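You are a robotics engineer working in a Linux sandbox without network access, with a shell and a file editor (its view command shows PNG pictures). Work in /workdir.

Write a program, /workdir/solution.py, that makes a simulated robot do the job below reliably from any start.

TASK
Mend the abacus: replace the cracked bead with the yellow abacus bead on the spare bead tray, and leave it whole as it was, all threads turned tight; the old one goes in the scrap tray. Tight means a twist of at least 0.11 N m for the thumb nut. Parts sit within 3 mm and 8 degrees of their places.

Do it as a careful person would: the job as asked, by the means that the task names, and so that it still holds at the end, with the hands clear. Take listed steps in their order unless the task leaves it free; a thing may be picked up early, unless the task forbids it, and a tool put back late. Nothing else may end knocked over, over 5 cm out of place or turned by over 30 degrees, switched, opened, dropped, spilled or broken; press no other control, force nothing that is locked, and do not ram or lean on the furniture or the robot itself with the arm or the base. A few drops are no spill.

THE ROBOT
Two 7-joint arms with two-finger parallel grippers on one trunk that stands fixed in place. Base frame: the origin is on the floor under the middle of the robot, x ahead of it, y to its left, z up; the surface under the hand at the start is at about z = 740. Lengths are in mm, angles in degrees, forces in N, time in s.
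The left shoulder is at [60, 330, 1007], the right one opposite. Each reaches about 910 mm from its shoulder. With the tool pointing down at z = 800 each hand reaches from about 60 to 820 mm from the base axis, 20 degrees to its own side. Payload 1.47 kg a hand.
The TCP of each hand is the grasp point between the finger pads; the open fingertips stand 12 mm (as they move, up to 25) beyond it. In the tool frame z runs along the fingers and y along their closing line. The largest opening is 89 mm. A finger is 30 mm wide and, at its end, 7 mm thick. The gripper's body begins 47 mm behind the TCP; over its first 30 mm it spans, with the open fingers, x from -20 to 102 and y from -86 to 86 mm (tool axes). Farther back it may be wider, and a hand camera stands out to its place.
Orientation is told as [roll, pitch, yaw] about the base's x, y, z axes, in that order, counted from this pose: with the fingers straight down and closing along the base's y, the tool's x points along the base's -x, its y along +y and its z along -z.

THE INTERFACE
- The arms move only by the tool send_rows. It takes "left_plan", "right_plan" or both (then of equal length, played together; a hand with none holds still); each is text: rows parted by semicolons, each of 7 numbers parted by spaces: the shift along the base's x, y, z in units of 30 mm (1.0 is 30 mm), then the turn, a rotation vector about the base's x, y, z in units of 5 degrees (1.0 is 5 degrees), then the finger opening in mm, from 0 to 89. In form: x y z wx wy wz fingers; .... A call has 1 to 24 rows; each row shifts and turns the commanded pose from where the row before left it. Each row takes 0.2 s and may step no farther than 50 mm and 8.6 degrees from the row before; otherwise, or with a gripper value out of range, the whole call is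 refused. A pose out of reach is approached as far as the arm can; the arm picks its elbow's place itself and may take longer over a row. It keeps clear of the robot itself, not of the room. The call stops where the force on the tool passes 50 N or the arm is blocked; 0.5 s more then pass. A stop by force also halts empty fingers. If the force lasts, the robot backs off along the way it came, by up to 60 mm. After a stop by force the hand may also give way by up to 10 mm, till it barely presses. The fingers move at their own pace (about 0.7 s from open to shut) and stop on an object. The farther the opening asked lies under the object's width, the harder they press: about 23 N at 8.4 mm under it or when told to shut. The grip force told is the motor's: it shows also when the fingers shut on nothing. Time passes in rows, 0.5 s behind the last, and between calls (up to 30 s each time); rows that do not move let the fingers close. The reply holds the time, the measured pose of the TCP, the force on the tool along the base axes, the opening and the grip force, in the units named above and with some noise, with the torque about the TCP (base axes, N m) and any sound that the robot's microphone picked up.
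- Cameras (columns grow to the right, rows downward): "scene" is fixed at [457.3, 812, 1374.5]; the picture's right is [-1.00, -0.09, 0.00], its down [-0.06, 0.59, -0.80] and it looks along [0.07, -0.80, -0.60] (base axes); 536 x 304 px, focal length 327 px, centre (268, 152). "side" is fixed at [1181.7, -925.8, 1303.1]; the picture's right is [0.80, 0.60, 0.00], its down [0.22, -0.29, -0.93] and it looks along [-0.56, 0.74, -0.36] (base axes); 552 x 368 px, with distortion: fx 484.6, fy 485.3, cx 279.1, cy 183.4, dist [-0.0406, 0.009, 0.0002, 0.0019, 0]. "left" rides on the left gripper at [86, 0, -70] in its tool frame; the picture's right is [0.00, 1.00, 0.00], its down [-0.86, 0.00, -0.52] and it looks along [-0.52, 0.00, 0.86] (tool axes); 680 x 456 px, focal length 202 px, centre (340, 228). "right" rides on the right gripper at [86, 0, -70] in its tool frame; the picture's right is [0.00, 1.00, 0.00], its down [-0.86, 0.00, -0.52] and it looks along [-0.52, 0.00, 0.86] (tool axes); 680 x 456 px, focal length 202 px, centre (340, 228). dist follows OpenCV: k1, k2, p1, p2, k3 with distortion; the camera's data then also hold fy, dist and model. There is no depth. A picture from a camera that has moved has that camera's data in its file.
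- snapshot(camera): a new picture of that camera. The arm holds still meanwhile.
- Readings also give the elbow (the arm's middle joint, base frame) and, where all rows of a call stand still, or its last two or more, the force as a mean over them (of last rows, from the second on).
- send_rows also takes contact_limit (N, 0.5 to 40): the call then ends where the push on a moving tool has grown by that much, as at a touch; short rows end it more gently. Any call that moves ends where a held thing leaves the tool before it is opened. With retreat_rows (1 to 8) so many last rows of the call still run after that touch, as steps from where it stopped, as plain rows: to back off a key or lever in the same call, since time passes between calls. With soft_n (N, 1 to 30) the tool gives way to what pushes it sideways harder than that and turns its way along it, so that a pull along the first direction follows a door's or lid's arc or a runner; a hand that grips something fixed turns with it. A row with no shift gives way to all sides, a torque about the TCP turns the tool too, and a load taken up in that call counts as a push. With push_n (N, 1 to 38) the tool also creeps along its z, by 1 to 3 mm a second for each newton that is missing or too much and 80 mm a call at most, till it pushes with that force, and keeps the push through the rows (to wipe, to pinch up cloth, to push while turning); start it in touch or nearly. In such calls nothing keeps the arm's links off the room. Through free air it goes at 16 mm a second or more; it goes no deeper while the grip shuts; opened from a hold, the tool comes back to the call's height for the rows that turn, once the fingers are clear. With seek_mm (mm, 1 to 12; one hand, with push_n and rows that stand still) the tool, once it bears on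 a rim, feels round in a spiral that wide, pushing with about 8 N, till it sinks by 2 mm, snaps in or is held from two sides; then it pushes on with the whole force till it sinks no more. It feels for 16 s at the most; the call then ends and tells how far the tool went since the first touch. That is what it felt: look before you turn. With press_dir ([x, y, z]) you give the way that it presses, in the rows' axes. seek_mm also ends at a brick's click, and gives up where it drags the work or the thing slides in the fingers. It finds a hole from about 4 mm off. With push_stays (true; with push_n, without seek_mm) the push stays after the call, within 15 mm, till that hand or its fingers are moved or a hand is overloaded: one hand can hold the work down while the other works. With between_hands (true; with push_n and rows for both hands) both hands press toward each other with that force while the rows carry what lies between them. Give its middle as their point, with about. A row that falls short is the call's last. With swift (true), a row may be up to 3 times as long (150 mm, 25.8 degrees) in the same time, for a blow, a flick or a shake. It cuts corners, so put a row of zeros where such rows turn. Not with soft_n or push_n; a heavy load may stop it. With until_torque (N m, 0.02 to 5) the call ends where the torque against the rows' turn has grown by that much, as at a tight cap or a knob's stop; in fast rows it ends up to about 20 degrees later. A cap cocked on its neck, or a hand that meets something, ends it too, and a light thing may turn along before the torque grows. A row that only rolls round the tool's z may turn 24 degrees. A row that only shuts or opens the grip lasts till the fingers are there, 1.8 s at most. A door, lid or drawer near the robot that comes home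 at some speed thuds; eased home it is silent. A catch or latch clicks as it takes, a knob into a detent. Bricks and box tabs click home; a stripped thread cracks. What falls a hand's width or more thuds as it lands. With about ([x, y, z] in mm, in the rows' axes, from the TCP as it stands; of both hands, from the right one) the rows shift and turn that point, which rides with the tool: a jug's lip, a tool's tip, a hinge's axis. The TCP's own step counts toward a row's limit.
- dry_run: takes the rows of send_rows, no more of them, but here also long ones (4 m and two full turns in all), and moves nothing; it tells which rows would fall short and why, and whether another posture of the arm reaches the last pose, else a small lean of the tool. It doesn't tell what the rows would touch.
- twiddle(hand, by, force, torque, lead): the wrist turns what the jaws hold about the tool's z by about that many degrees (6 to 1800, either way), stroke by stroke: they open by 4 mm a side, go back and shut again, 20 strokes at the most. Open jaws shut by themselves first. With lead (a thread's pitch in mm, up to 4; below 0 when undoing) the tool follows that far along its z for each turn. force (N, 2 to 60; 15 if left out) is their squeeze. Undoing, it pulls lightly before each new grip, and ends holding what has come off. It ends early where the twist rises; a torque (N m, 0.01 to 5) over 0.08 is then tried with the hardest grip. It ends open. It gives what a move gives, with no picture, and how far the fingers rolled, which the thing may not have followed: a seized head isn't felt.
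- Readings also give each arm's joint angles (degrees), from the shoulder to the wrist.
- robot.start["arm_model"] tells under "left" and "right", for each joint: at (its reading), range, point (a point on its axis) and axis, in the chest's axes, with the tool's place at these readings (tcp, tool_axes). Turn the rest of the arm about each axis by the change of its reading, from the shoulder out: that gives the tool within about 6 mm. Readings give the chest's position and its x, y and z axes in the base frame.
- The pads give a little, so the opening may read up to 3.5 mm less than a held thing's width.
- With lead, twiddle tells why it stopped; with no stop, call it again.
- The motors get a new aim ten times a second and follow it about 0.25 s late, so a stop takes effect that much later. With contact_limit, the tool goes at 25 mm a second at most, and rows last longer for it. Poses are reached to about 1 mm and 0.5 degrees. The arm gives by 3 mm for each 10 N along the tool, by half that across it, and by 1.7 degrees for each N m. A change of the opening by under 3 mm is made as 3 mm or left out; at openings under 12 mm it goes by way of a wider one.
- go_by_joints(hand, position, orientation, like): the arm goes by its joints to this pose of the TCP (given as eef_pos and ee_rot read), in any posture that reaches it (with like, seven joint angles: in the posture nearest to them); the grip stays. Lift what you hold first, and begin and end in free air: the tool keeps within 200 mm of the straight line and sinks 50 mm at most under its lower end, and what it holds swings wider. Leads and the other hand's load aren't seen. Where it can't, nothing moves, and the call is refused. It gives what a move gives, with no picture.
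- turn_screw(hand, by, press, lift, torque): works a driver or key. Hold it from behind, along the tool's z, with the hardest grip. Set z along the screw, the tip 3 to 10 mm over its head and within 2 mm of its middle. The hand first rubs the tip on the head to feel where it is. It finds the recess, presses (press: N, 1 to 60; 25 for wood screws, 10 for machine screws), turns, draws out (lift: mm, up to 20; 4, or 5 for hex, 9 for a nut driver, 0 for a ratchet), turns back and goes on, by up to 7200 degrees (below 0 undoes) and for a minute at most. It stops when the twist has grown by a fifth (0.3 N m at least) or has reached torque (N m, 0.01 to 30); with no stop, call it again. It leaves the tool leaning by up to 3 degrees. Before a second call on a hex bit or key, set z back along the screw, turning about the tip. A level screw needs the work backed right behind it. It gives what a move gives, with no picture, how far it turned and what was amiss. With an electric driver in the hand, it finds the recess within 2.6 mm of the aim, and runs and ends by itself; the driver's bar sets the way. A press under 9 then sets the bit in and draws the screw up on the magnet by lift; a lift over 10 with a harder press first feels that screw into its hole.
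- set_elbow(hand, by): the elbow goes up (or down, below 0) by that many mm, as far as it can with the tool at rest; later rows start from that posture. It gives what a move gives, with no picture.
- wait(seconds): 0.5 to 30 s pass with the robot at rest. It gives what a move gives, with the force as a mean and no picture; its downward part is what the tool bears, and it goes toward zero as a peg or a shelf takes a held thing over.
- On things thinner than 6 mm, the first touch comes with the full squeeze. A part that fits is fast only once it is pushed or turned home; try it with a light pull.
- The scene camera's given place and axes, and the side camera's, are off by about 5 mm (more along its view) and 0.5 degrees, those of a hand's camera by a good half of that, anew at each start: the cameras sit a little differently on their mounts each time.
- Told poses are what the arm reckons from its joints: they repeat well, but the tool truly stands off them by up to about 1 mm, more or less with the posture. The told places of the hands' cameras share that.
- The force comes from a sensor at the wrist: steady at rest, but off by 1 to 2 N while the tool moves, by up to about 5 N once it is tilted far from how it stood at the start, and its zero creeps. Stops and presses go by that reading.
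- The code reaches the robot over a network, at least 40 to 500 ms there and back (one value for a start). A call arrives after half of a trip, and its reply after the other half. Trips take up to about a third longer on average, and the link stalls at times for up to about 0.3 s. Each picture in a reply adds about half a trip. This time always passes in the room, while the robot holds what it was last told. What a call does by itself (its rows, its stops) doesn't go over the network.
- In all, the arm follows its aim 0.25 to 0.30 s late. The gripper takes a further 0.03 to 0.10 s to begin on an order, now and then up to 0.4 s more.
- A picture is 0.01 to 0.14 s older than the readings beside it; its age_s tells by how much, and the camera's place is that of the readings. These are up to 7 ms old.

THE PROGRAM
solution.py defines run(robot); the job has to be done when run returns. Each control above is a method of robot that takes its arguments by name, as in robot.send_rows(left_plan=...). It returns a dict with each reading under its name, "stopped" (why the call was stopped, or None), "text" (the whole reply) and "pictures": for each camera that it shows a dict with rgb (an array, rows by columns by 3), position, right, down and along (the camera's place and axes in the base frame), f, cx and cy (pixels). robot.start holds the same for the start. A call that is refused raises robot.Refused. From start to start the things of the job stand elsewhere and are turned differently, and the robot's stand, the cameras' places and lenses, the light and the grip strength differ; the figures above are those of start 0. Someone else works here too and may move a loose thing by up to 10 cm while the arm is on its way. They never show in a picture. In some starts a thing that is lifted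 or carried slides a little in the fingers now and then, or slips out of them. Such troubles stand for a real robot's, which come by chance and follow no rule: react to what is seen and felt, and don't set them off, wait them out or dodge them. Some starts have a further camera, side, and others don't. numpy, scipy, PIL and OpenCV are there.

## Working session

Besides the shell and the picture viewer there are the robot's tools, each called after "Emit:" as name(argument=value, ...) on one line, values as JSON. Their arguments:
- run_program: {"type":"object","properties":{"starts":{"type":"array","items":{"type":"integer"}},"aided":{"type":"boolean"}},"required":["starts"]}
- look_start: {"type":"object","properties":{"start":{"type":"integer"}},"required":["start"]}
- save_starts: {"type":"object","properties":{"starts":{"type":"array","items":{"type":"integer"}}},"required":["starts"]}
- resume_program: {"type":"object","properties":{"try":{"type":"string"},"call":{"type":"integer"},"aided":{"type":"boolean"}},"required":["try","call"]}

Start 0 reads:
clock: 0.0
left_eef_pos: [344.1, 186.0, 1117.4]
left_ee_rot: [0.1, 0.1, 0.0]
left_contact_force: [0.1, -0.1, 0.1]
left_wrist_torque: [0.01, 0.02, 0.0]
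left_finger_gap: 88.8
left_finger_force: 0.0
left_joint angles: [51.9, -31.6, -17.3, 119.6, -9.0, 90.9, -143.1]
left_elbow: [3.9, 427.0, 1283.1]
right_eef_pos: [414.7, -205.0, 1038.6]
right_ee_rot: [-0.1, -0.1, 0.1]
right_contact_force: [0.0, 0.1, 0.1]
right_wrist_torque: [-0.01, -0.01, 0.0]
right_finger_gap: 88.8
right_finger_force: 0.1
right_joint angles: [80.3, -33.2, -47.7, 124.0, -24.3, 80.6, -138.1]
right_elbow: [76.2, -464.9, 1271.8]
chest position: [-0.1, -0.1, 1007.0]
chest axes: [[1.0, 0.0004, 0.0], [-0.0004, 1.0, 0.0], [0.0, 0.0, 1.0]]
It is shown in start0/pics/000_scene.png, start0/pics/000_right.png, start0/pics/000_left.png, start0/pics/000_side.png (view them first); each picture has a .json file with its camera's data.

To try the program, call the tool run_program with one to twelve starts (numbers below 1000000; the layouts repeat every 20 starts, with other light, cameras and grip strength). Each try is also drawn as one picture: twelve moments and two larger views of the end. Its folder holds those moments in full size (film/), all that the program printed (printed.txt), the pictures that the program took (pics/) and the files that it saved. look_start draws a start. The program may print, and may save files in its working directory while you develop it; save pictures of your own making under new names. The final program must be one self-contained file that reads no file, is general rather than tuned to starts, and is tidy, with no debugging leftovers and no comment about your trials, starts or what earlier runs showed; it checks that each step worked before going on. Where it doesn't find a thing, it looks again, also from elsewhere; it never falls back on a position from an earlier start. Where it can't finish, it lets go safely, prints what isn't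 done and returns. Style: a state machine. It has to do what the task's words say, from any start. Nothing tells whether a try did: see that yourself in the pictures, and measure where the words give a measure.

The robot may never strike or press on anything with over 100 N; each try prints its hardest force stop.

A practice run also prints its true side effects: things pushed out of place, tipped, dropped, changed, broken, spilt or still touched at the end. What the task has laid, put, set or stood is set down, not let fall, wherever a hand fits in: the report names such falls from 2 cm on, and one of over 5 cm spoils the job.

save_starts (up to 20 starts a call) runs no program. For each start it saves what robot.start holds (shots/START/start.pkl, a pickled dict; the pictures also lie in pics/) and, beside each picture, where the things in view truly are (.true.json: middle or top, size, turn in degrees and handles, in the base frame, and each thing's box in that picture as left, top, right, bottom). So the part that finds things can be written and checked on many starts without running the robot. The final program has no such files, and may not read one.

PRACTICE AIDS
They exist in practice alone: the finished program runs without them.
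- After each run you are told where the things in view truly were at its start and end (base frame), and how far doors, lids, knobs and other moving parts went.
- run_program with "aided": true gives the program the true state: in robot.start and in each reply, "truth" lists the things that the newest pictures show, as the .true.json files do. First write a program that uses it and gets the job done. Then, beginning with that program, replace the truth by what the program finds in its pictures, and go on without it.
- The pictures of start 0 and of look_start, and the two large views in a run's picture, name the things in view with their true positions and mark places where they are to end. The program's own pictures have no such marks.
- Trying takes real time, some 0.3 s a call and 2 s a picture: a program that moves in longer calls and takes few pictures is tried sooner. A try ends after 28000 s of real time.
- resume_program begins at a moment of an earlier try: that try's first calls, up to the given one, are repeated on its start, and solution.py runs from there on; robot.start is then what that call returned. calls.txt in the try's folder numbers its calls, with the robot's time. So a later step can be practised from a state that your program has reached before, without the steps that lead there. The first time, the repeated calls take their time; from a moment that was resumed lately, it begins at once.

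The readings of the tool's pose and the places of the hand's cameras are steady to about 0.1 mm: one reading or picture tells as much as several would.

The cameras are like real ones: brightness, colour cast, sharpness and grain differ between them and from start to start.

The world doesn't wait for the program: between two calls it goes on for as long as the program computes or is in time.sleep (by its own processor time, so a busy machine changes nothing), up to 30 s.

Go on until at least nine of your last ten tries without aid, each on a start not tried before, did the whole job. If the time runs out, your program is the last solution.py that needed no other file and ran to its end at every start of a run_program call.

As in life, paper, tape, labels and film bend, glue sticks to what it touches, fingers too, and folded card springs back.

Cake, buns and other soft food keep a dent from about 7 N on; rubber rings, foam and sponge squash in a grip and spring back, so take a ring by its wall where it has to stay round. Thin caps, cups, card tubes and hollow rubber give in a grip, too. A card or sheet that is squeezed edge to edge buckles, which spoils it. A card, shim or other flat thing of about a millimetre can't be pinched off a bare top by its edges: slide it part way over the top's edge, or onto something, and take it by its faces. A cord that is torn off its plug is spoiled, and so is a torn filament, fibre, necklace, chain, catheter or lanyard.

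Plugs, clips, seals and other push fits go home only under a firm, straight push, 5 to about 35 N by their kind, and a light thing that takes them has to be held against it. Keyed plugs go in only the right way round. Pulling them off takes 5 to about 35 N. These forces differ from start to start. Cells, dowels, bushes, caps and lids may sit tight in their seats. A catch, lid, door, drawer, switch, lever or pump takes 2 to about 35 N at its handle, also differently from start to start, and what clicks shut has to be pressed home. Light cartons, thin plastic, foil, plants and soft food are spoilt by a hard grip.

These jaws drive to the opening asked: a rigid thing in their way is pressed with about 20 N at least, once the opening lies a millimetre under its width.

```bash
cd /workdir; ls -laR . | head -50; for f in start0/pics/*.json; do echo $f; cat $f; echo; done; nproc; free -g; python3 -c "import numpy, scipy, cv2, PIL, sys; print(sys.version, numpy.__version__, scipy.__version__, cv2.__version__)"
```

```text
.:
total 16
drwxr-xr-x  4 agent agent 4096 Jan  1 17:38 .
drwxr-xr-x 22 root  root  4096 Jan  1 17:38 ..
drwxr-xr-x  2 agent agent 4096 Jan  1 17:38 pics
drwxr-xr-x  3 agent agent 4096 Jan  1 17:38 start0

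./pics:
total 8
drwxr-xr-x 2 agent agent 4096 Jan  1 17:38 .
drwxr-xr-x 4 agent agent 4096 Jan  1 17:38 ..

./start0:
total 12
drwxr-xr-x 3 agent agent 4096 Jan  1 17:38 .
drwxr-xr-x 4 agent agent 4096 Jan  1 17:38 ..
drwxr-xr-x 2 agent agent 4096 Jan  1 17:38 pics

./start0/pics:
total 1508
drwxr-xr-x 2 agent agent   4096 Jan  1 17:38 .
drwxr-xr-x 3 agent agent   4096 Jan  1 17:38 ..
-rw-r--r-- 1 agent agent    191 Jan  1  1970 000_left.json
-rw-r--r-- 1 agent agent 457705 Jan  1  1970 000_left.png
-rw-r--r-- 1 agent agent    190 Jan  1  1970 000_right.json
-rw-r--r-- 1 agent agent 447718 Jan  1  1970 000_right.png
-rw-r--r-- 1 agent agent    194 Jan  1  1970 000_scene.json
-rw-r--r-- 1 agent agent 285613 Jan  1  1970 000_scene.png
-rw-r--r-- 1 agent agent    274 Jan  1  1970 000_side.json
-rw-r--r-- 1 agent agent 319648 Jan  1  1970 000_side.png
start0/pics/000_left.json
{"position": [258.1, 185.3, 1186.6], "right": [0.0004, 1.0, 0.0015], "down": [0.8564, -0.001, 0.5164], "along": [0.5164, 0.001, -0.8564], "f": 201.7, "cx": 340.0, "cy": 228.0, "age_s": 0.026}
start0/pics/000_right.json
{"position": [328.8, -204.3, 1108.4], "right": [-0.001, 1.0, -0.0007], "down": [0.8548, 0.0013, 0.519], "along": [0.519, -0.0, -0.8548], "f": 201.7, "cx": 340.0, "cy": 228.0, "age_s": 0.026}
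start0/pics/000_scene.json
{"position": [457.3, 812.0, 1374.5], "right": [-0.9957, -0.0927, 0.0], "down": [-0.0552, 0.5928, -0.8035], "along": [0.0745, -0.8, -0.5954], "f": 327.3, "cx": 268.0, "cy": 152.0, "age_s": 0.048}
start0/pics/000_side.json
{"position": [1181.7, -925.8, 1303.1], "right": [0.7967, 0.6044, 0.0], "down": [0.2195, -0.2893, -0.9317], "along": [-0.5632, 0.7423, -0.3631], "f": 484.6, "cx": 279.1, "cy": 183.4, "fy": 485.3, "dist": [-0.0406, 0.009, 0.0002, 0.0019, 0], "model": "radial", "age_s": 0.037}
2
               total        used        free      shared  buff/cache   available
Mem:               3           0           3           0           0           3
Swap:              0           0           0
3.13.15 (main, Aug  5 2026, 12:25:43) [GCC 15.3.0] 2.3.5 1.16.1 4.12.0
```

View /workdir/start0/pics/000_scene.png

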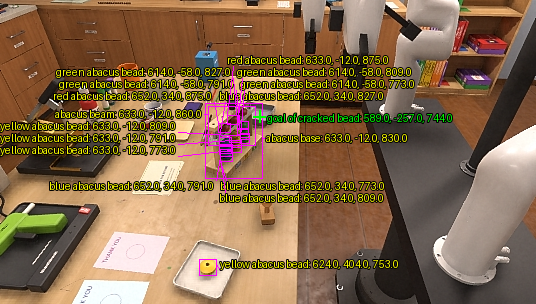

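View /workdir/start0/pics/000_right.png

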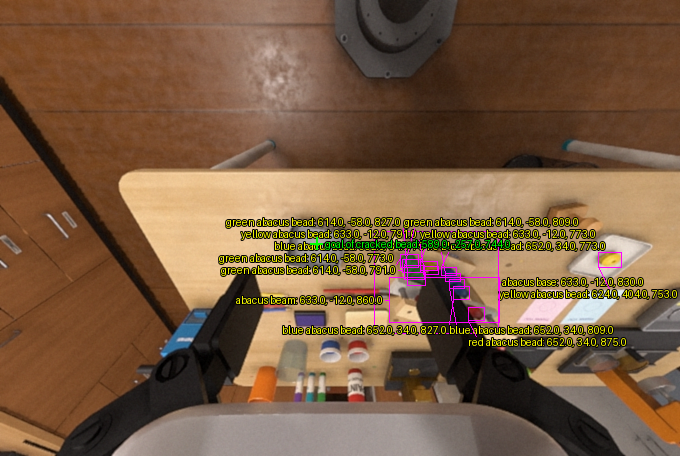

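View /workdir/start0/pics/000_left.png

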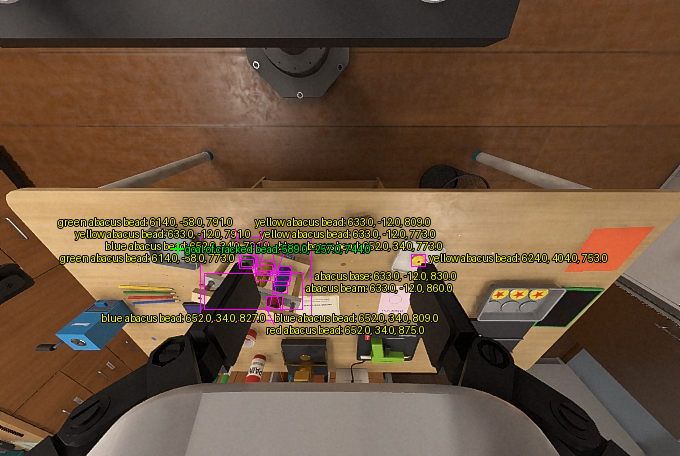

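View /workdir/start0/pics/000_side.png

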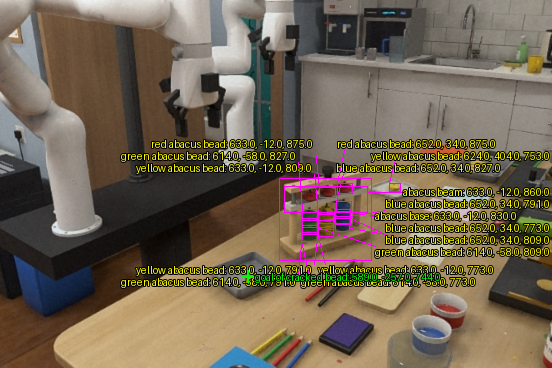

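Emit:
save_starts(starts=[0,1,2,3,4,5,6,7,8,9,10,11,12,13,14,15,16,17,18,19])

```text
shots/0: start.pkl, pics/000_scene.true.json, pics/000_right.true.json, pics/000_left.true.json, pics/000_side.true.json
shots/1: start.pkl, pics/000_scene.true.json, pics/000_right.true.json, pics/000_left.true.json, pics/000_side.true.json
shots/2: start.pkl, pics/000_scene.true.json, pics/000_right.true.json, pics/000_left.true.json, pics/000_side.true.json
shots/3: start.pkl, pics/000_scene.true.json, pics/000_right.true.json, pics/000_left.true.json, pics/000_side.true.json
shots/4: start.pkl, pics/000_scene.true.json, pics/000_right.true.json, pics/000_left.true.json, pics/000_side.true.json
shots/5: start.pkl, pics/000_scene.true.json, pics/000_right.true.json, pics/000_left.true.json, pics/000_side.true.json
shots/6: start.pkl, pics/000_scene.true.json, pics/000_right.true.json, pics/000_left.true.json, pics/000_side.true.json
shots/7: start.pkl, pics/000_scene.true.json, pics/000_right.true.json, pics/000_left.true.json, pics/000_side.true.json
shots/8: start.pkl, pics/000_scene.true.json, pics/000_right.true.json, pics/000_left.true.json, pics/000_side.true.json
shots/9: start.pkl, pics/000_scene.true.json, pics/000_right.true.json, pics/000_left.true.json, pics/000_side.true.json
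shots/10: start.pkl, pics/000_scene.true.json, pics/000_right.true.json, pics/000_left.true.json, pics/000_side.true.json
shots/11: start.pkl, pics/000_scene.true.json, pics/000_right.true.json, pics/000_left.true.json, pics/000_side.true.json
shots/12: start.pkl, pics/000_scene.true.json, pics/000_right.true.json, pics/000_left.true.json, pics/000_side.true.json
shots/13: start.pkl, pics/000_scene.true.json, pics/000_right.true.json, pics/000_left.true.json, pics/000_side.true.json
shots/14: start.pkl, pics/000_scene.true.json, pics/000_right.true.json, pics/000_left.true.json, pics/000_side.true.json
shots/15: start.pkl, pics/000_scene.true.json, pics/000_right.true.json, pics/000_left.true.json, pics/000_side.true.json
shots/16: start.pkl, pics/000_scene.true.json, pics/000_right.true.json, pics/000_left.true.json, pics/000_side.true.json
shots/17: start.pkl, pics/000_scene.true.json, pics/000_right.true.json, pics/000_left.true.json, pics/000_side.true.json
shots/18: start.pkl, pics/000_scene.true.json, pics/000_right.true.json, pics/000_left.true.json, pics/000_side.true.json
shots/19: start.pkl, pics/000_scene.true.json, pics/000_right.true.json, pics/000_left.true.json, pics/000_side.true.json
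```

```bash
cd /workdir; ls -R shots/0 shots/1; cat shots/0/pics/000_side.true.json; echo; python3 -c "
import pickle
d=pickle.load(open('shots/0/start.pkl','rb'))
for k,v in d.items():
    if k!='pictures': print(k, ':', v)
for k,v in d['pictures'].items(): print(k, {a:(b if a!='rgb' else b.shape) for a,b in v.items()})
"
```

```text
shots/0:
pics
start.pkl

shots/0/pics:
000_left.json
000_left.png
000_left.true.json
000_right.json
000_right.png
000_right.true.json
000_scene.json
000_scene.png
000_scene.true.json
000_side.json
000_side.png
000_side.true.json

shots/1:
pics
start.pkl

shots/1/pics:
000_left.json
000_left.png
000_left.true.json
000_right.json
000_right.png
000_right.true.json
000_scene.json
000_scene.png
000_scene.true.json
000_side.json
000_side.png
000_side.true.json
{"time_s": 0.0, "things": [{"name": "abacus base", "centre": [633.0, -12.0, 830.0], "size": [220.0, 80.0, 181.0], "yaw": -112.0, "tilt": 0, "foot_top_z": [740.0, 921.0], "box": [279, 178, 371, 260]}, {"name": "blue abacus bead", "centre": [652.0, 34.0, 773.0], "size": [36.0, 34.0, 18.0], "yaw": -112.0, "tilt": 0, "foot_top_z": [764.0, 782.0], "box": [335, 223, 349, 231]}, {"name": "blue abacus bead", "centre": [652.0, 34.0, 791.0], "size": [36.0, 34.0, 18.0], "yaw": -112.0, "tilt": 0, "foot_top_z": [782.0, 800.0], "box": [335, 216, 350, 224]}, {"name": "blue abacus bead", "centre": [652.0, 34.0, 809.0], "size": [36.0, 34.0, 18.0], "yaw": -112.0, "tilt": 0, "foot_top_z": [800.0, 818.0], "box": [335, 209, 350, 218]}, {"name": "blue abacus bead", "centre": [652.0, 34.0, 827.0], "size": [36.0, 34.0, 18.0], "yaw": -112.0, "tilt": 0, "foot_top_z": [818.0, 836.0], "box": [336, 201, 351, 211]}, {"name": "yellow abacus bead", "centre": [633.0, -12.0, 773.0], "size": [36.0, 34.0, 18.0], "yaw": -112.0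, "tilt": 0, "foot_top_z": [764.0, 782.0], "box": [318, 227, 333, 236]}, {"name": "yellow abacus bead", "centre": [633.0, -12.0, 791.0], "size": [36.0, 34.0, 18.0], "yaw": -112.0, "tilt": 0, "foot_top_z": [782.0, 800.0], "box": [318, 220, 333, 229]}, {"name": "yellow abacus bead", "centre": [633.0, -12.0, 809.0], "size": [36.0, 34.0, 18.0], "yaw": -112.0, "tilt": 0, "foot_top_z": [800.0, 818.0], "box": [318, 214, 334, 223]}, {"name": "yellow abacus bead", "centre": [624.0, 404.0, 753.0], "size": [36.0, 34.0, 18.0], "yaw": -104.0, "tilt": 0, "foot_top_z": [744.0, 762.0], "box": [389, 183, 400, 191]}, {"name": "green abacus bead", "centre": [614.0, -58.0, 773.0], "size": [36.0, 34.0, 18.0], "yaw": -112.0, "tilt": 0, "foot_top_z": [764.0, 782.0], "box": [301, 232, 317, 241]}, {"name": "green abacus bead", "centre": [614.0, -58.0, 791.0], "size": [36.0, 34.0, 18.0], "yaw": -112.0, "tilt": 0, "foot_top_z": [782.0, 800.0], "box": [302, 225, 317, 234]}, {"name": "green abacus bead", "centre": [614.0, -58.0, 809.0], "size": [36.0, 34.0, 18.0], "yaw": -112.0, "tilt": 0, "foot_top_z": [800.0, 818.0], "box": [302, 218, 317, 227]}, {"name": "green abacus bead", "centre": [614.0, -58.0, 827.0], "size": [36.0, 34.0, 18.0], "yaw": -112.0, "tilt": 0, "foot_top_z": [818.0, 836.0], "box": [302, 209, 317, 220]}, {"name": "abacus beam", "centre": [633.0, -12.0, 860.0], "size": [220.0, 28.0, 12.0], "yaw": -112.0, "tilt": 0, "foot_top_z": [854.0, 866.0], "box": [284, 186, 367, 212]}, {"name": "red abacus bead", "centre": [652.0, 34.0, 875.0], "size": [36.0, 34.0, 18.0], "yaw": -112.0, "tilt": 0, "foot_top_z": [866.0, 884.0], "box": [337, 183, 352, 193]}, {"name": "red abacus bead", "centre": [633.0, -12.0, 875.0], "size": [36.0, 34.0, 18.0], "yaw": -112.0, "tilt": 0, "foot_top_z": [866.0, 884.0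], "box": [319, 187, 335, 197]}]}
stopped : None
text : clock: 0.0
left_eef_pos: [344.1, 186.0, 1117.4]
left_ee_rot: [0.1, 0.1, 0.0]
left_contact_force: [0.1, -0.1, 0.1]
left_wrist_torque: [0.01, 0.02, 0.0]
left_finger_gap: 88.8
left_finger_force: 0.0
left_joint angles: [51.9, -31.6, -17.3, 119.6, -9.0, 90.9, -143.1]
left_elbow: [3.9, 427.0, 1283.1]
right_eef_pos: [414.7, -205.0, 1038.6]
right_ee_rot: [-0.1, -0.1, 0.1]
right_contact_force: [0.0, 0.1, 0.1]
right_wrist_torque: [-0.01, -0.01, 0.0]
right_finger_gap: 88.8
right_finger_force: 0.1
right_joint angles: [80.3, -33.2, -47.7, 124.0, -24.3, 80.6, -138.1]
right_elbow: [76.2, -464.9, 1271.8]
chest position: [-0.1, -0.1, 1007.0]
chest axes: [[1.0, 0.0004, 0.0], [-0.0004, 1.0, 0.0], [0.0, 0.0, 1.0]]
clock : 0.0
left_eef_pos : [344.1, 186.0, 1117.4]
left_ee_rot : [0.1, 0.1, 0.0]
left_contact_force : [0.1, -0.1, 0.1]
left_wrist_torque : [0.01, 0.02, 0.0]
left_finger_gap : 88.8
left_finger_force : 0.0
left_joint angles : [51.9, -31.6, -17.3, 119.6, -9.0, 90.9, -143.1]
left_elbow : [3.9, 427.0, 1283.1]
right_eef_pos : [414.7, -205.0, 1038.6]
right_ee_rot : [-0.1, -0.1, 0.1]
right_contact_force : [0.0, 0.1, 0.1]
right_wrist_torque : [-0.01, -0.01, 0.0]
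right_finger_gap : 88.8
right_finger_force : 0.1
right_joint angles : [80.3, -33.2, -47.7, 124.0, -24.3, 80.6, -138.1]
right_elbow : [76.2, -464.9, 1271.8]
chest position : [-0.1, -0.1, 1007.0]
chest axes : [[1.0, 0.0004, 0.0], [-0.0004, 1.0, 0.0], [0.0, 0.0, 1.0]]
arm_model : {'left': {'at': [51.92, -31.63, -17.27, 119.63, -8.96, 90.9, -143.06], 'range': [[-175.0, 175.0], [-116.0, 118.0], [-175.0, 175.0], [-3.0, 181.0], [-175.0, 175.0], [-95.0, 178.0], [-175.0, 175.0]], 'point': [[60.0, 330.0, 0.0], [60.0, 330.0, 0.0], [-34.8, 450.9, 249.5], [3.8, 427.0, 275.8], [283.8, 231.3, 357.2], [283.8, 231.3, 357.2], [344.5, 185.7, 260.1]], 'axis': [[0.0, 0.0, -1.0], [0.7872, 0.6168, 0.0], [0.3234, -0.4128, -0.8515], [0.5958, 0.7879, -0.1557], [-0.7989, 0.6013, -0.0143], [0.6013, 0.799, 0.0001], [0.0011, -0.001, 1.0]], 'slides': [False, False, False, False, False, False, False], 'tcp': [344.3, 185.9, 110.3], 'tool_axes': [[-1.0, 0.0004, 0.0011], [0.0004, 1.0, 0.001], [-0.0011, 0.001, -1.0]]}, 'right': {'at': [80.29, -33.16, -47.65, 124.04, -24.31, 80.58, -138.11], 'range': [[-175.0, 175.0], [-116.0, 118.0], [-175.0, 175.0], [-3.0, 181.0], [-175.0, 175.0], [-95.0, 178.0], [-175.0, 175.0]], 'point': [[60.0, -330.0, 0.0], [60.0, -330.0, 0.0], [33.0, -488.0, 245.3], [76.2, -465.3, 264.6], [357.4, -255.5, 278.5], [357.4, -255.5, 278.5], [414.1, -204.8, 181.5]], 'axis': [[0.0, 0.0, 1.0], [-0.9857, 0.1686, 0.0], [-0.0922, -0.5392, 0.8371], [-0.5597, 0.7234, 0.4043], [0.7341, 0.6591, -0.1632], [-0.6684, 0.7438, -0.002], [0.0017, -0.0012, -1.0]], 'slides': [False, False, False, False, False, False, False], 'tcp': [414.4, -205.0, 31.7], 'tool_axes': [[-1.0, -0.0009, -0.0017], [-0.0009, 1.0, -0.0012], [0.0017, -0.0012, -1.0]]}}
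scene {'position': array([ 457.3,  812. , 1374.5]), 'right': array([-0.9957, -0.0927,  0.    ]), 'down': array([-0.0552,  0.5928, -0.8035]), 'along': array([ 0.0745, -0.8   , -0.5954]), 'f': 327.3, 'cx': 268.0, 'cy': 152.0, 'age_s': 0.048, 'rgb': (304, 536, 3)}
right {'position': array([ 328.8, -204.3, 1108.4]), 'right': array([-1.e-03,  1.e+00, -7.e-04]), 'down': array([0.8548, 0.0013, 0.519 ]), 'along': array([ 0.519 , -0.    , -0.8548]), 'f': 201.7, 'cx': 340.0, 'cy': 228.0, 'age_s': 0.026, 'rgb': (456, 680, 3)}
left {'position': array([ 258.1,  185.3, 1186.6]), 'right': array([4.0e-04, 1.0e+00, 1.5e-03]), 'down': array([ 0.8564, -0.001 ,  0.5164]), 'along': array([ 0.5164,  0.001 , -0.8564]), 'f': 201.7, 'cx': 340.0, 'cy': 228.0, 'age_s': 0.026, 'rgb': (456, 680, 3)}
side {'position': array([1181.7, -925.8, 1303.1]), 'right': array([0.7967, 0.6044, 0.    ]), 'down': array([ 0.2195, -0.2893, -0.9317]), 'along': array([-0.5632,  0.7423, -0.3631]), 'f': 484.6, 'cx': 279.1, 'cy': 183.4, 'fy': 485.3, 'dist': array([-0.0406,  0.009 ,  0.0002,  0.0019,  0.    ]), 'model': 'radial', 'age_s': 0.037, 'rgb': (368, 552, 3)}
```

```bash
cd /workdir; cat > summ.py <<'E'
import json,glob,pickle
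for s in range(20):
    T={}
    for f in glob.glob(f'shots/{s}/pics/*.true.json'):
        for t in json.load(open(f))['things']:
            T[(t['name'],tuple(t['centre']))]=t
    d=pickle.load(open(f'shots/{s}/start.pkl','rb'))
    print('=====',s,list(d['pictures']),d['left_eef_pos'],d['right_eef_pos'],d['chest position'], d['left_ee_rot'], d['right_ee_rot'], [ (p['f'],p['rgb'].shape) for p in d['pictures'].values()])
    from collections import defaultdict
    G=defaultdict(list)
    for (n,c),t in sorted(T.items()):
        G[(n,c[0],c[1],tuple(t['size']),t['yaw'])].append(c[2])
    for k,v in G.items(): print('  ',k,v)
E
python3 summ.py
```

```text
===== 0 ['scene', 'right', 'left', 'side'] [344.1, 186.0, 1117.4] [414.7, -205.0, 1038.6] [-0.1, -0.1, 1007.0] [0.1, 0.1, 0.0] [-0.1, -0.1, 0.1] [(327.3, (304, 536, 3)), (201.7, (456, 680, 3)), (201.7, (456, 680, 3)), (484.6, (368, 552, 3))]
   ('abacus base', 633.0, -12.0, (220.0, 80.0, 181.0), -112.0) [830.0]
   ('abacus beam', 633.0, -12.0, (220.0, 28.0, 12.0), -112.0) [860.0]
   ('blue abacus bead', 652.0, 34.0, (36.0, 34.0, 18.0), -112.0) [773.0, 791.0, 809.0, 827.0]
   ('green abacus bead', 614.0, -58.0, (36.0, 34.0, 18.0), -112.0) [773.0, 791.0, 809.0, 827.0]
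   ('red abacus bead', 633.0, -12.0, (36.0, 34.0, 18.0), -112.0) [875.0]
   ('red abacus bead', 652.0, 34.0, (36.0, 34.0, 18.0), -112.0) [875.0]
   ('yellow abacus bead', 624.0, 404.0, (36.0, 34.0, 18.0), -104.0) [753.0]
   ('yellow abacus bead', 633.0, -12.0, (36.0, 34.0, 18.0), -112.0) [773.0, 791.0, 809.0]
===== 1 ['scene', 'right', 'left', 'side'] [355.2, 164.9, 1098.6] [423.2, -187.9, 1066.6] [-0.1, 0.1, 1007.0] [0.0, 0.0, 0.0] [0.0, -0.1, 0.0] [(341.9, (304, 536, 3)), (201.7, (456, 680, 3)), (201.7, (456, 680, 3)), (484.6, (368, 552, 3))]
   ('abacus base', 586.0, 15.0, (220.0, 80.0, 181.0), -63.0) [830.0]
   ('abacus beam', 586.0, 15.0, (220.0, 28.0, 12.0), -63.0) [860.0]
   ('blue abacus bead', 563.0, 59.0, (36.0, 34.0, 18.0), -63.0) [773.0, 791.0, 809.0, 827.0]
   ('green abacus bead', 609.0, -30.0, (36.0, 34.0, 18.0), -63.0) [773.0, 791.0, 809.0, 827.0]
   ('red abacus bead', 563.0, 59.0, (36.0, 34.0, 18.0), -63.0) [875.0]
   ('red abacus bead', 586.0, 15.0, (36.0, 34.0, 18.0), -63.0) [875.0]
   ('yellow abacus bead', 586.0, 15.0, (36.0, 34.0, 18.0), -63.0) [773.0, 791.0, 809.0]
   ('yellow abacus bead', 644.0, 393.0, (36.0, 34.0, 18.0), -80.0) [753.0]
===== 2 ['scene', 'right', 'left', 'side'] [375.8, 108.9, 1137.6] [384.4, -256.9, 1084.9] [0.1, -0.0, 1007.2] [0.0, 0.0, 0.0] [0.0, 0.0, 0.1] [(283.9, (304, 536, 3)), (201.7, (456, 680, 3)), (201.7, (456, 680, 3)), (465.6, (368, 552, 3))]
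   ('abacus base', 570.0, -96.0, (220.0, 80.0, 181.0), -130.0) [830.0]
   ('abacus beam', 570.0, -96.0, (220.0, 28.0, 12.0), -130.0) [860.0]
   ('blue abacus bead', 602.0, -58.0, (36.0, 34.0, 18.0), -130.0) [773.0, 791.0, 809.0, 827.0]
   ('green abacus bead', 537.0, -134.0, (36.0, 34.0, 18.0), -130.0) [773.0, 791.0, 809.0, 827.0]
   ('red abacus bead', 570.0, -96.0, (36.0, 34.0, 18.0), -130.0) [875.0]
   ('red abacus bead', 602.0, -58.0, (36.0, 34.0, 18.0), -130.0) [875.0]
   ('yellow abacus bead', 570.0, -96.0, (36.0, 34.0, 18.0), -130.0) [773.0, 791.0, 809.0]
   ('yellow abacus bead', 617.0, 203.0, (36.0, 34.0, 18.0), -98.0) [753.0]
===== 3 ['scene', 'right', 'left', 'side'] [344.8, 185.7, 1137.3] [436.9, -153.3, 1069.2] [0.1, -0.0, 1007.1] [-0.1, -0.2, 0.1] [0.0, 0.0, 0.0] [(417.6, (304, 536, 3)), (201.7, (456, 680, 3)), (201.7, (456, 680, 3)), (479.7, (368, 552, 3))]
   ('abacus base', 720.0, 97.0, (220.0, 80.0, 181.0), -93.0) [830.0]
   ('abacus beam', 720.0, 97.0, (220.0, 28.0, 12.0), -93.0) [860.0]
   ('blue abacus bead', 722.0, 147.0, (36.0, 34.0, 18.0), -93.0) [773.0, 791.0, 809.0, 827.0]
   ('green abacus bead', 717.0, 48.0, (36.0, 34.0, 18.0), -93.0) [773.0, 791.0, 809.0, 827.0]
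   ('red abacus bead', 720.0, 97.0, (36.0, 34.0, 18.0), -93.0) [875.0]
   ('red abacus bead', 722.0, 147.0, (36.0, 34.0, 18.0), -93.0) [875.0]
   ('yellow abacus bead', 593.0, 382.0, (36.0, 34.0, 18.0), -66.0) [753.0]
   ('yellow abacus bead', 720.0, 97.0, (36.0, 34.0, 18.0), -93.0) [773.0, 791.0, 809.0]
===== 4 ['scene', 'right', 'left', 'side'] [354.5, 297.5, 1131.2] [386.2, -68.0, 1128.3] [0.1, -0.1, 1007.1] [0.1, 0.0, 0.0] [-0.1, 0.1, -0.1] [(417.6, (304, 536, 3)), (201.7, (456, 680, 3)), (201.7, (456, 680, 3)), (484.6, (368, 552, 3))]
   ('abacus base', 548.0, 178.0, (220.0, 80.0, 181.0), -107.0) [830.0]
   ('abacus beam', 548.0, 178.0, (220.0, 28.0, 12.0), -107.0) [860.0]
   ('blue abacus bead', 563.0, 226.0, (36.0, 34.0, 18.0), -107.0) [773.0, 791.0, 809.0, 827.0]
   ('green abacus bead', 534.0, 130.0, (36.0, 34.0, 18.0), -107.0) [773.0, 791.0, 809.0, 827.0]
   ('red abacus bead', 548.0, 178.0, (36.0, 34.0, 18.0), -107.0) [875.0]
   ('red abacus bead', 563.0, 226.0, (36.0, 34.0, 18.0), -107.0) [875.0]
   ('yellow abacus bead', 491.0, 375.0, (36.0, 34.0, 18.0), -90.0) [753.0]
   ('yellow abacus bead', 548.0, 178.0, (36.0, 34.0, 18.0), -107.0) [773.0, 791.0, 809.0]
===== 5 ['scene', 'right', 'left', 'side'] [389.7, 249.5, 1058.7] [438.5, -147.2, 1054.5] [-0.2, -0.1, 1007.2] [0.0, 0.0, 0.0] [0.0, 0.0, 0.0] [(328.8, (304, 536, 3)), (201.7, (456, 680, 3)), (201.7, (456, 680, 3)), (484.6, (368, 552, 3))]
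   ('abacus base', 647.0, 54.0, (220.0, 80.0, 181.0), -124.0) [830.0]
   ('abacus beam', 647.0, 54.0, (220.0, 28.0, 12.0), -124.0) [860.0]
   ('blue abacus bead', 674.0, 96.0, (36.0, 34.0, 18.0), -124.0) [773.0, 791.0, 809.0, 827.0]
   ('green abacus bead', 619.0, 13.0, (36.0, 34.0, 18.0), -124.0) [773.0, 791.0, 809.0, 827.0]
   ('red abacus bead', 647.0, 54.0, (36.0, 34.0, 18.0), -124.0) [875.0]
   ('red abacus bead', 674.0, 96.0, (36.0, 34.0, 18.0), -124.0) [875.0]
   ('yellow abacus bead', 647.0, 54.0, (36.0, 34.0, 18.0), -124.0) [773.0, 791.0, 809.0]
   ('yellow abacus bead', 691.0, 388.0, (36.0, 34.0, 18.0), -120.0) [753.0]
===== 6 ['scene', 'right', 'left', 'side'] [319.1, 227.3, 1140.0] [387.2, -58.1, 1106.9] [0.1, 0.2, 1007.1] [0.0, 0.0, 0.1] [0.0, 0.0, 0.1] [(417.6, (304, 536, 3)), (201.7, (456, 680, 3)), (201.7, (456, 680, 3)), (483.7, (368, 552, 3))]
   ('abacus base', 647.0, 189.0, (220.0, 80.0, 181.0), -110.0) [830.0]
   ('abacus beam', 647.0, 189.0, (220.0, 28.0, 12.0), -110.0) [860.0]
   ('blue abacus bead', 664.0, 236.0, (36.0, 34.0, 18.0), -110.0) [773.0, 791.0, 809.0, 827.0]
   ('green abacus bead', 630.0, 142.0, (36.0, 34.0, 18.0), -110.0) [773.0, 791.0, 809.0, 827.0]
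   ('red abacus bead', 647.0, 189.0, (36.0, 34.0, 18.0), -110.0) [875.0]
   ('red abacus bead', 664.0, 236.0, (36.0, 34.0, 18.0), -110.0) [875.0]
   ('yellow abacus bead', 623.0, 431.0, (36.0, 34.0, 18.0), -111.0) [753.0]
   ('yellow abacus bead', 647.0, 189.0, (36.0, 34.0, 18.0), -110.0) [773.0, 791.0, 809.0]
===== 7 ['scene', 'right', 'left', 'side'] [359.9, 154.4, 1132.4] [392.2, -245.8, 1050.0] [-0.1, -0.2, 1007.1] [0.0, 0.0, 0.1] [0.0, -0.1, 0.0] [(294.1, (304, 536, 3)), (201.7, (456, 680, 3)), (201.7, (456, 680, 3)), (484.6, (368, 552, 3))]
   ('abacus base', 545.0, -53.0, (220.0, 80.0, 181.0), -157.0) [830.0]
   ('abacus beam', 545.0, -53.0, (220.0, 28.0, 12.0), -157.0) [860.0]
   ('blue abacus bead', 591.0, -34.0, (36.0, 34.0, 18.0), -157.0) [773.0, 791.0, 809.0, 827.0]
   ('green abacus bead', 498.0, -72.0, (36.0, 34.0, 18.0), -157.0) [773.0, 791.0, 809.0, 827.0]
   ('red abacus bead', 545.0, -53.0, (36.0, 34.0, 18.0), -157.0) [875.0]
   ('red abacus bead', 591.0, -34.0, (36.0, 34.0, 18.0), -157.0) [875.0]
   ('yellow abacus bead', 545.0, -53.0, (36.0, 34.0, 18.0), -157.0) [773.0, 791.0, 809.0]
   ('yellow abacus bead', 585.0, 300.0, (36.0, 34.0, 18.0), -76.0) [753.0]
===== 8 ['scene', 'right', 'left', 'side'] [360.1, 152.4, 1088.0] [362.1, -150.0, 1093.4] [-0.0, -0.1, 1007.0] [0.0, 0.1, 0.1] [0.0, 0.0, 0.0] [(377.4, (304, 536, 3)), (201.7, (456, 680, 3)), (201.7, (456, 680, 3)), (443.6, (368, 552, 3))]
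   ('abacus base', 573.0, 40.0, (220.0, 80.0, 181.0), -118.0) [830.0]
   ('abacus beam', 573.0, 40.0, (220.0, 28.0, 12.0), -118.0) [860.0]
   ('blue abacus bead', 596.0, 84.0, (36.0, 34.0, 18.0), -118.0) [773.0, 791.0, 809.0, 827.0]
   ('green abacus bead', 549.0, -4.0, (36.0, 34.0, 18.0), -118.0) [773.0, 791.0, 809.0, 827.0]
   ('red abacus bead', 573.0, 40.0, (36.0, 34.0, 18.0), -118.0) [875.0]
   ('red abacus bead', 596.0, 84.0, (36.0, 34.0, 18.0), -118.0) [875.0]
   ('yellow abacus bead', 573.0, 40.0, (36.0, 34.0, 18.0), -118.0) [773.0, 791.0, 809.0]
   ('yellow abacus bead', 576.0, 379.0, (36.0, 34.0, 18.0), -63.0) [753.0]
===== 9 ['scene', 'right', 'left', 'side'] [351.1, 302.2, 1130.1] [462.0, -13.0, 1104.8] [-0.1, -0.2, 1007.1] [-0.1, -0.1, 0.1] [-0.1, 0.0, -0.1] [(417.6, (304, 536, 3)), (201.7, (456, 680, 3)), (201.7, (456, 680, 3)), (484.6, (368, 552, 3))]
   ('abacus base', 543.0, 162.0, (220.0, 80.0, 181.0), -77.0) [830.0]
   ('abacus beam', 543.0, 162.0, (220.0, 28.0, 12.0), -77.0) [860.0]
   ('blue abacus bead', 532.0, 211.0, (36.0, 34.0, 18.0), -77.0) [773.0, 791.0, 809.0, 827.0]
   ('green abacus bead', 554.0, 113.0, (36.0, 34.0, 18.0), -77.0) [773.0, 791.0, 809.0, 827.0]
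   ('red abacus bead', 532.0, 211.0, (36.0, 34.0, 18.0), -77.0) [875.0]
   ('red abacus bead', 543.0, 162.0, (36.0, 34.0, 18.0), -77.0) [875.0]
   ('yellow abacus bead', 522.0, 423.0, (36.0, 34.0, 18.0), -52.0) [753.0]
   ('yellow abacus bead', 543.0, 162.0, (36.0, 34.0, 18.0), -77.0) [773.0, 791.0, 809.0]
===== 10 ['scene', 'right', 'left', 'side'] [419.1, 196.0, 1049.8] [365.4, -141.1, 1119.5] [-0.1, 0.1, 1006.9] [0.0, -0.1, 0.1] [0.1, 0.0, 0.0] [(343.7, (304, 536, 3)), (201.7, (456, 680, 3)), (201.7, (456, 680, 3)), (484.6, (368, 552, 3))]
   ('abacus base', 492.0, -8.0, (220.0, 80.0, 181.0), -101.0) [830.0]
   ('abacus beam', 492.0, -8.0, (220.0, 28.0, 12.0), -101.0) [860.0]
   ('blue abacus bead', 501.0, 41.0, (36.0, 34.0, 18.0), -101.0) [773.0, 791.0, 809.0, 827.0]
   ('green abacus bead', 482.0, -57.0, (36.0, 34.0, 18.0), -101.0) [773.0, 791.0, 809.0, 827.0]
   ('red abacus bead', 492.0, -8.0, (36.0, 34.0, 18.0), -101.0) [875.0]
   ('red abacus bead', 501.0, 41.0, (36.0, 34.0, 18.0), -101.0) [875.0]
   ('yellow abacus bead', 487.0, 381.0, (36.0, 34.0, 18.0), -104.0) [753.0]
   ('yellow abacus bead', 492.0, -8.0, (36.0, 34.0, 18.0), -101.0) [773.0, 791.0, 809.0]
===== 11 ['scene', 'right', 'left', 'side'] [410.7, 212.6, 1082.1] [375.1, -112.8, 1079.9] [0.1, -0.1, 1007.0] [0.0, -0.1, 0.0] [0.0, 0.0, 0.0] [(354.3, (304, 536, 3)), (201.7, (456, 680, 3)), (201.7, (456, 680, 3)), (471.7, (368, 552, 3))]
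   ('abacus base', 607.0, 80.0, (220.0, 80.0, 181.0), -83.0) [830.0]
   ('abacus beam', 607.0, 80.0, (220.0, 28.0, 12.0), -83.0) [860.0]
   ('blue abacus bead', 601.0, 130.0, (36.0, 34.0, 18.0), -83.0) [773.0, 791.0, 809.0, 827.0]
   ('green abacus bead', 613.0, 31.0, (36.0, 34.0, 18.0), -83.0) [773.0, 791.0, 809.0, 827.0]
   ('red abacus bead', 601.0, 130.0, (36.0, 34.0, 18.0), -83.0) [875.0]
   ('red abacus bead', 607.0, 80.0, (36.0, 34.0, 18.0), -83.0) [875.0]
   ('yellow abacus bead', 466.0, 400.0, (36.0, 34.0, 18.0), -122.0) [753.0]
   ('yellow abacus bead', 607.0, 80.0, (36.0, 34.0, 18.0), -83.0) [773.0, 791.0, 809.0]
===== 12 ['scene', 'right', 'left', 'side'] [422.1, 189.6, 1062.3] [356.1, -164.1, 1090.4] [-0.1, 0.1, 1007.0] [0.0, 0.0, 0.0] [-0.1, 0.0, 0.0] [(380.6, (304, 536, 3)), (201.7, (456, 680, 3)), (201.7, (456, 680, 3)), (484.6, (368, 552, 3))]
   ('abacus base', 593.0, -35.0, (220.0, 80.0, 181.0), -110.0) [830.0]
   ('abacus beam', 593.0, -35.0, (220.0, 28.0, 12.0), -110.0) [860.0]
   ('blue abacus bead', 610.0, 12.0, (36.0, 34.0, 18.0), -110.0) [773.0, 791.0, 809.0, 827.0]
   ('green abacus bead', 576.0, -82.0, (36.0, 34.0, 18.0), -110.0) [773.0, 791.0, 809.0, 827.0]
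   ('red abacus bead', 593.0, -35.0, (36.0, 34.0, 18.0), -110.0) [875.0]
   ('red abacus bead', 610.0, 12.0, (36.0, 34.0, 18.0), -110.0) [875.0]
   ('yellow abacus bead', 575.0, 329.0, (36.0, 34.0, 18.0), -85.0) [753.0]
   ('yellow abacus bead', 593.0, -35.0, (36.0, 34.0, 18.0), -110.0) [773.0, 791.0, 809.0]
===== 13 ['scene', 'right', 'left', 'side'] [368.5, 133.7, 1144.6] [424.9, -184.1, 1079.4] [0.0, 0.2, 1007.1] [0.0, 0.0, 0.1] [0.0, 0.0, 0.0] [(346.3, (304, 536, 3)), (201.7, (456, 680, 3)), (201.7, (456, 680, 3)), (484.6, (368, 552, 3))]
   ('abacus base', 627.0, -65.0, (220.0, 80.0, 181.0), -62.0) [830.0]
   ('abacus beam', 627.0, -65.0, (220.0, 28.0, 12.0), -62.0) [860.0]
   ('blue abacus bead', 603.0, -21.0, (36.0, 34.0, 18.0), -62.0) [773.0, 791.0, 809.0, 827.0]
   ('green abacus bead', 650.0, -109.0, (36.0, 34.0, 18.0), -62.0) [773.0, 791.0, 809.0, 827.0]
   ('red abacus bead', 603.0, -21.0, (36.0, 34.0, 18.0), -62.0) [875.0]
   ('red abacus bead', 627.0, -65.0, (36.0, 34.0, 18.0), -62.0) [875.0]
   ('yellow abacus bead', 627.0, -65.0, (36.0, 34.0, 18.0), -62.0) [773.0, 791.0, 809.0]
   ('yellow abacus bead', 700.0, 299.0, (36.0, 34.0, 18.0), -97.0) [753.0]
===== 14 ['scene', 'right', 'left', 'side'] [462.7, 17.1, 1107.4] [437.8, -376.1, 1088.1] [0.0, -0.0, 1006.9] [0.0, 0.0, 0.0] [0.0, 0.0, 0.0] [(417.6, (304, 536, 3)), (201.7, (456, 680, 3)), (201.7, (456, 680, 3)), (482.9, (368, 552, 3))]
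   ('abacus base', 405.0, -131.0, (220.0, 80.0, 181.0), -49.0) [830.0]
   ('abacus beam', 405.0, -131.0, (220.0, 28.0, 12.0), -49.0) [860.0]
   ('blue abacus bead', 373.0, -93.0, (36.0, 34.0, 18.0), -49.0) [773.0, 791.0, 809.0, 827.0]
   ('green abacus bead', 438.0, -169.0, (36.0, 34.0, 18.0), -49.0) [773.0, 791.0, 809.0, 827.0]
   ('red abacus bead', 373.0, -93.0, (36.0, 34.0, 18.0), -49.0) [875.0]
   ('red abacus bead', 405.0, -131.0, (36.0, 34.0, 18.0), -49.0) [875.0]
   ('yellow abacus bead', 405.0, -131.0, (36.0, 34.0, 18.0), -49.0) [773.0, 791.0, 809.0]
   ('yellow abacus bead', 497.0, 243.0, (36.0, 34.0, 18.0), -111.0) [753.0]
===== 15 ['scene', 'right', 'left', 'side'] [369.1, 130.0, 1079.2] [375.6, -270.4, 1114.7] [0.1, -0.1, 1007.1] [0.0, 0.0, 0.0] [0.0, 0.0, 0.0] [(384.2, (304, 536, 3)), (201.7, (456, 680, 3)), (201.7, (456, 680, 3)), (484.6, (368, 552, 3))]
   ('abacus base', 626.0, -78.0, (220.0, 80.0, 181.0), -104.0) [830.0]
   ('abacus beam', 626.0, -78.0, (220.0, 28.0, 12.0), -104.0) [860.0]
   ('blue abacus bead', 638.0, -30.0, (36.0, 34.0, 18.0), -104.0) [773.0, 791.0, 809.0, 827.0]
   ('green abacus bead', 614.0, -127.0, (36.0, 34.0, 18.0), -104.0) [773.0, 791.0, 809.0, 827.0]
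   ('red abacus bead', 626.0, -78.0, (36.0, 34.0, 18.0), -104.0) [875.0]
   ('red abacus bead', 638.0, -30.0, (36.0, 34.0, 18.0), -104.0) [875.0]
   ('yellow abacus bead', 626.0, -78.0, (36.0, 34.0, 18.0), -104.0) [773.0, 791.0, 809.0]
   ('yellow abacus bead', 653.0, 146.0, (36.0, 34.0, 18.0), -95.0) [753.0]
===== 16 ['scene', 'right', 'left', 'side'] [413.7, 207.1, 1046.5] [407.9, -218.7, 1052.8] [-0.1, -0.0, 1007.0] [0.0, 0.0, 0.1] [0.0, 0.0, 0.0] [(417.6, (304, 536, 3)), (201.7, (456, 680, 3)), (201.7, (456, 680, 3)), (484.6, (368, 552, 3))]
   ('abacus base', 438.0, -2.0, (220.0, 80.0, 181.0), -69.0) [830.0]
   ('abacus beam', 438.0, -2.0, (220.0, 28.0, 12.0), -69.0) [860.0]
   ('blue abacus bead', 420.0, 45.0, (36.0, 34.0, 18.0), -69.0) [773.0, 791.0, 809.0, 827.0]
   ('green abacus bead', 456.0, -48.0, (36.0, 34.0, 18.0), -69.0) [773.0, 791.0, 809.0, 827.0]
   ('red abacus bead', 420.0, 45.0, (36.0, 34.0, 18.0), -69.0) [875.0]
   ('red abacus bead', 438.0, -2.0, (36.0, 34.0, 18.0), -69.0) [875.0]
   ('yellow abacus bead', 438.0, -2.0, (36.0, 34.0, 18.0), -69.0) [773.0, 791.0, 809.0]
   ('yellow abacus bead', 461.0, 339.0, (36.0, 34.0, 18.0), -105.0) [753.0]
===== 17 ['scene', 'right', 'left', 'side'] [381.6, 87.3, 1084.2] [351.0, -174.3, 1130.9] [-0.0, 0.1, 1006.9] [0.0, 0.0, 0.0] [0.0, 0.0, -0.1] [(417.6, (304, 536, 3)), (201.7, (456, 680, 3)), (201.7, (456, 680, 3)), (411.4, (368, 552, 3))]
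   ('abacus base', 495.0, -50.0, (220.0, 80.0, 181.0), -119.0) [830.0]
   ('abacus beam', 495.0, -50.0, (220.0, 28.0, 12.0), -119.0) [860.0]
   ('blue abacus bead', 519.0, -6.0, (36.0, 34.0, 18.0), -119.0) [773.0, 791.0, 809.0, 827.0]
   ('green abacus bead', 470.0, -93.0, (36.0, 34.0, 18.0), -119.0) [773.0, 791.0, 809.0, 827.0]
   ('red abacus bead', 495.0, -50.0, (36.0, 34.0, 18.0), -119.0) [875.0]
   ('red abacus bead', 519.0, -6.0, (36.0, 34.0, 18.0), -119.0) [875.0]
   ('yellow abacus bead', 495.0, -50.0, (36.0, 34.0, 18.0), -119.0) [773.0, 791.0, 809.0]
   ('yellow abacus bead', 523.0, 264.0, (36.0, 34.0, 18.0), -97.0) [753.0]
===== 18 ['scene', 'right', 'left', 'side'] [386.5, 62.8, 1091.9] [391.8, -245.7, 1089.9] [-0.1, -0.0, 1007.0] [0.0, 0.0, 0.1] [0.0, 0.0, 0.1] [(417.6, (304, 536, 3)), (201.7, (456, 680, 3)), (201.7, (456, 680, 3)), (484.6, (368, 552, 3))]
   ('abacus base', 439.0, -134.0, (220.0, 80.0, 181.0), -57.0) [830.0]
   ('abacus beam', 439.0, -134.0, (220.0, 28.0, 12.0), -57.0) [860.0]
   ('blue abacus bead', 412.0, -92.0, (36.0, 34.0, 18.0), -57.0) [773.0, 791.0, 809.0, 827.0]
   ('green abacus bead', 466.0, -176.0, (36.0, 34.0, 18.0), -57.0) [773.0, 791.0, 809.0, 827.0]
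   ('red abacus bead', 412.0, -92.0, (36.0, 34.0, 18.0), -57.0) [875.0]
   ('red abacus bead', 439.0, -134.0, (36.0, 34.0, 18.0), -57.0) [875.0]
   ('yellow abacus bead', 439.0, -134.0, (36.0, 34.0, 18.0), -57.0) [773.0, 791.0, 809.0]
   ('yellow abacus bead', 444.0, 282.0, (36.0, 34.0, 18.0), -96.0) [753.0]
===== 19 ['scene', 'right', 'left', 'side'] [435.6, 157.2, 1055.3] [339.0, -196.5, 1135.0] [0.1, 0.1, 1007.0] [0.1, 0.0, 0.2] [0.0, 0.0, 0.0] [(417.6, (304, 536, 3)), (201.7, (456, 680, 3)), (201.7, (456, 680, 3)), (477.5, (368, 552, 3))]
   ('abacus base', 469.0, -36.0, (220.0, 80.0, 181.0), -95.0) [830.0]
   ('abacus beam', 469.0, -36.0, (220.0, 28.0, 12.0), -95.0) [860.0]
   ('blue abacus bead', 474.0, 13.0, (36.0, 34.0, 18.0), -95.0) [773.0, 791.0, 809.0, 827.0]
   ('green abacus bead', 464.0, -86.0, (36.0, 34.0, 18.0), -95.0) [773.0, 791.0, 809.0, 827.0]
   ('red abacus bead', 469.0, -36.0, (36.0, 34.0, 18.0), -95.0) [875.0]
   ('red abacus bead', 474.0, 13.0, (36.0, 34.0, 18.0), -95.0) [875.0]
   ('yellow abacus bead', 469.0, -36.0, (36.0, 34.0, 18.0), -95.0) [773.0, 791.0, 809.0]
   ('yellow abacus bead', 555.0, 351.0, (36.0, 34.0, 18.0), -78.0) [753.0]
```

```bash
cd /workdir; mkdir -p v; python3 -c "
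from PIL import Image
import json
ims=[]
W=Image.new('RGB',(1600,1200))
for i,(c,b) in enumerate([('side',(205,160,405,310)),('scene',(160,80,320,200)),('left',(150,220,350,370)),('right',(280,200,520,380))]):
    im=Image.open(f'shots/0/pics/000_{c}.png').crop(b).resize((800,600),Image.LANCZOS)
    W.paste(im,((i%2)*800,(i//2)*600))
W.save('v/a.png')
"
```

```text
(no output)
```

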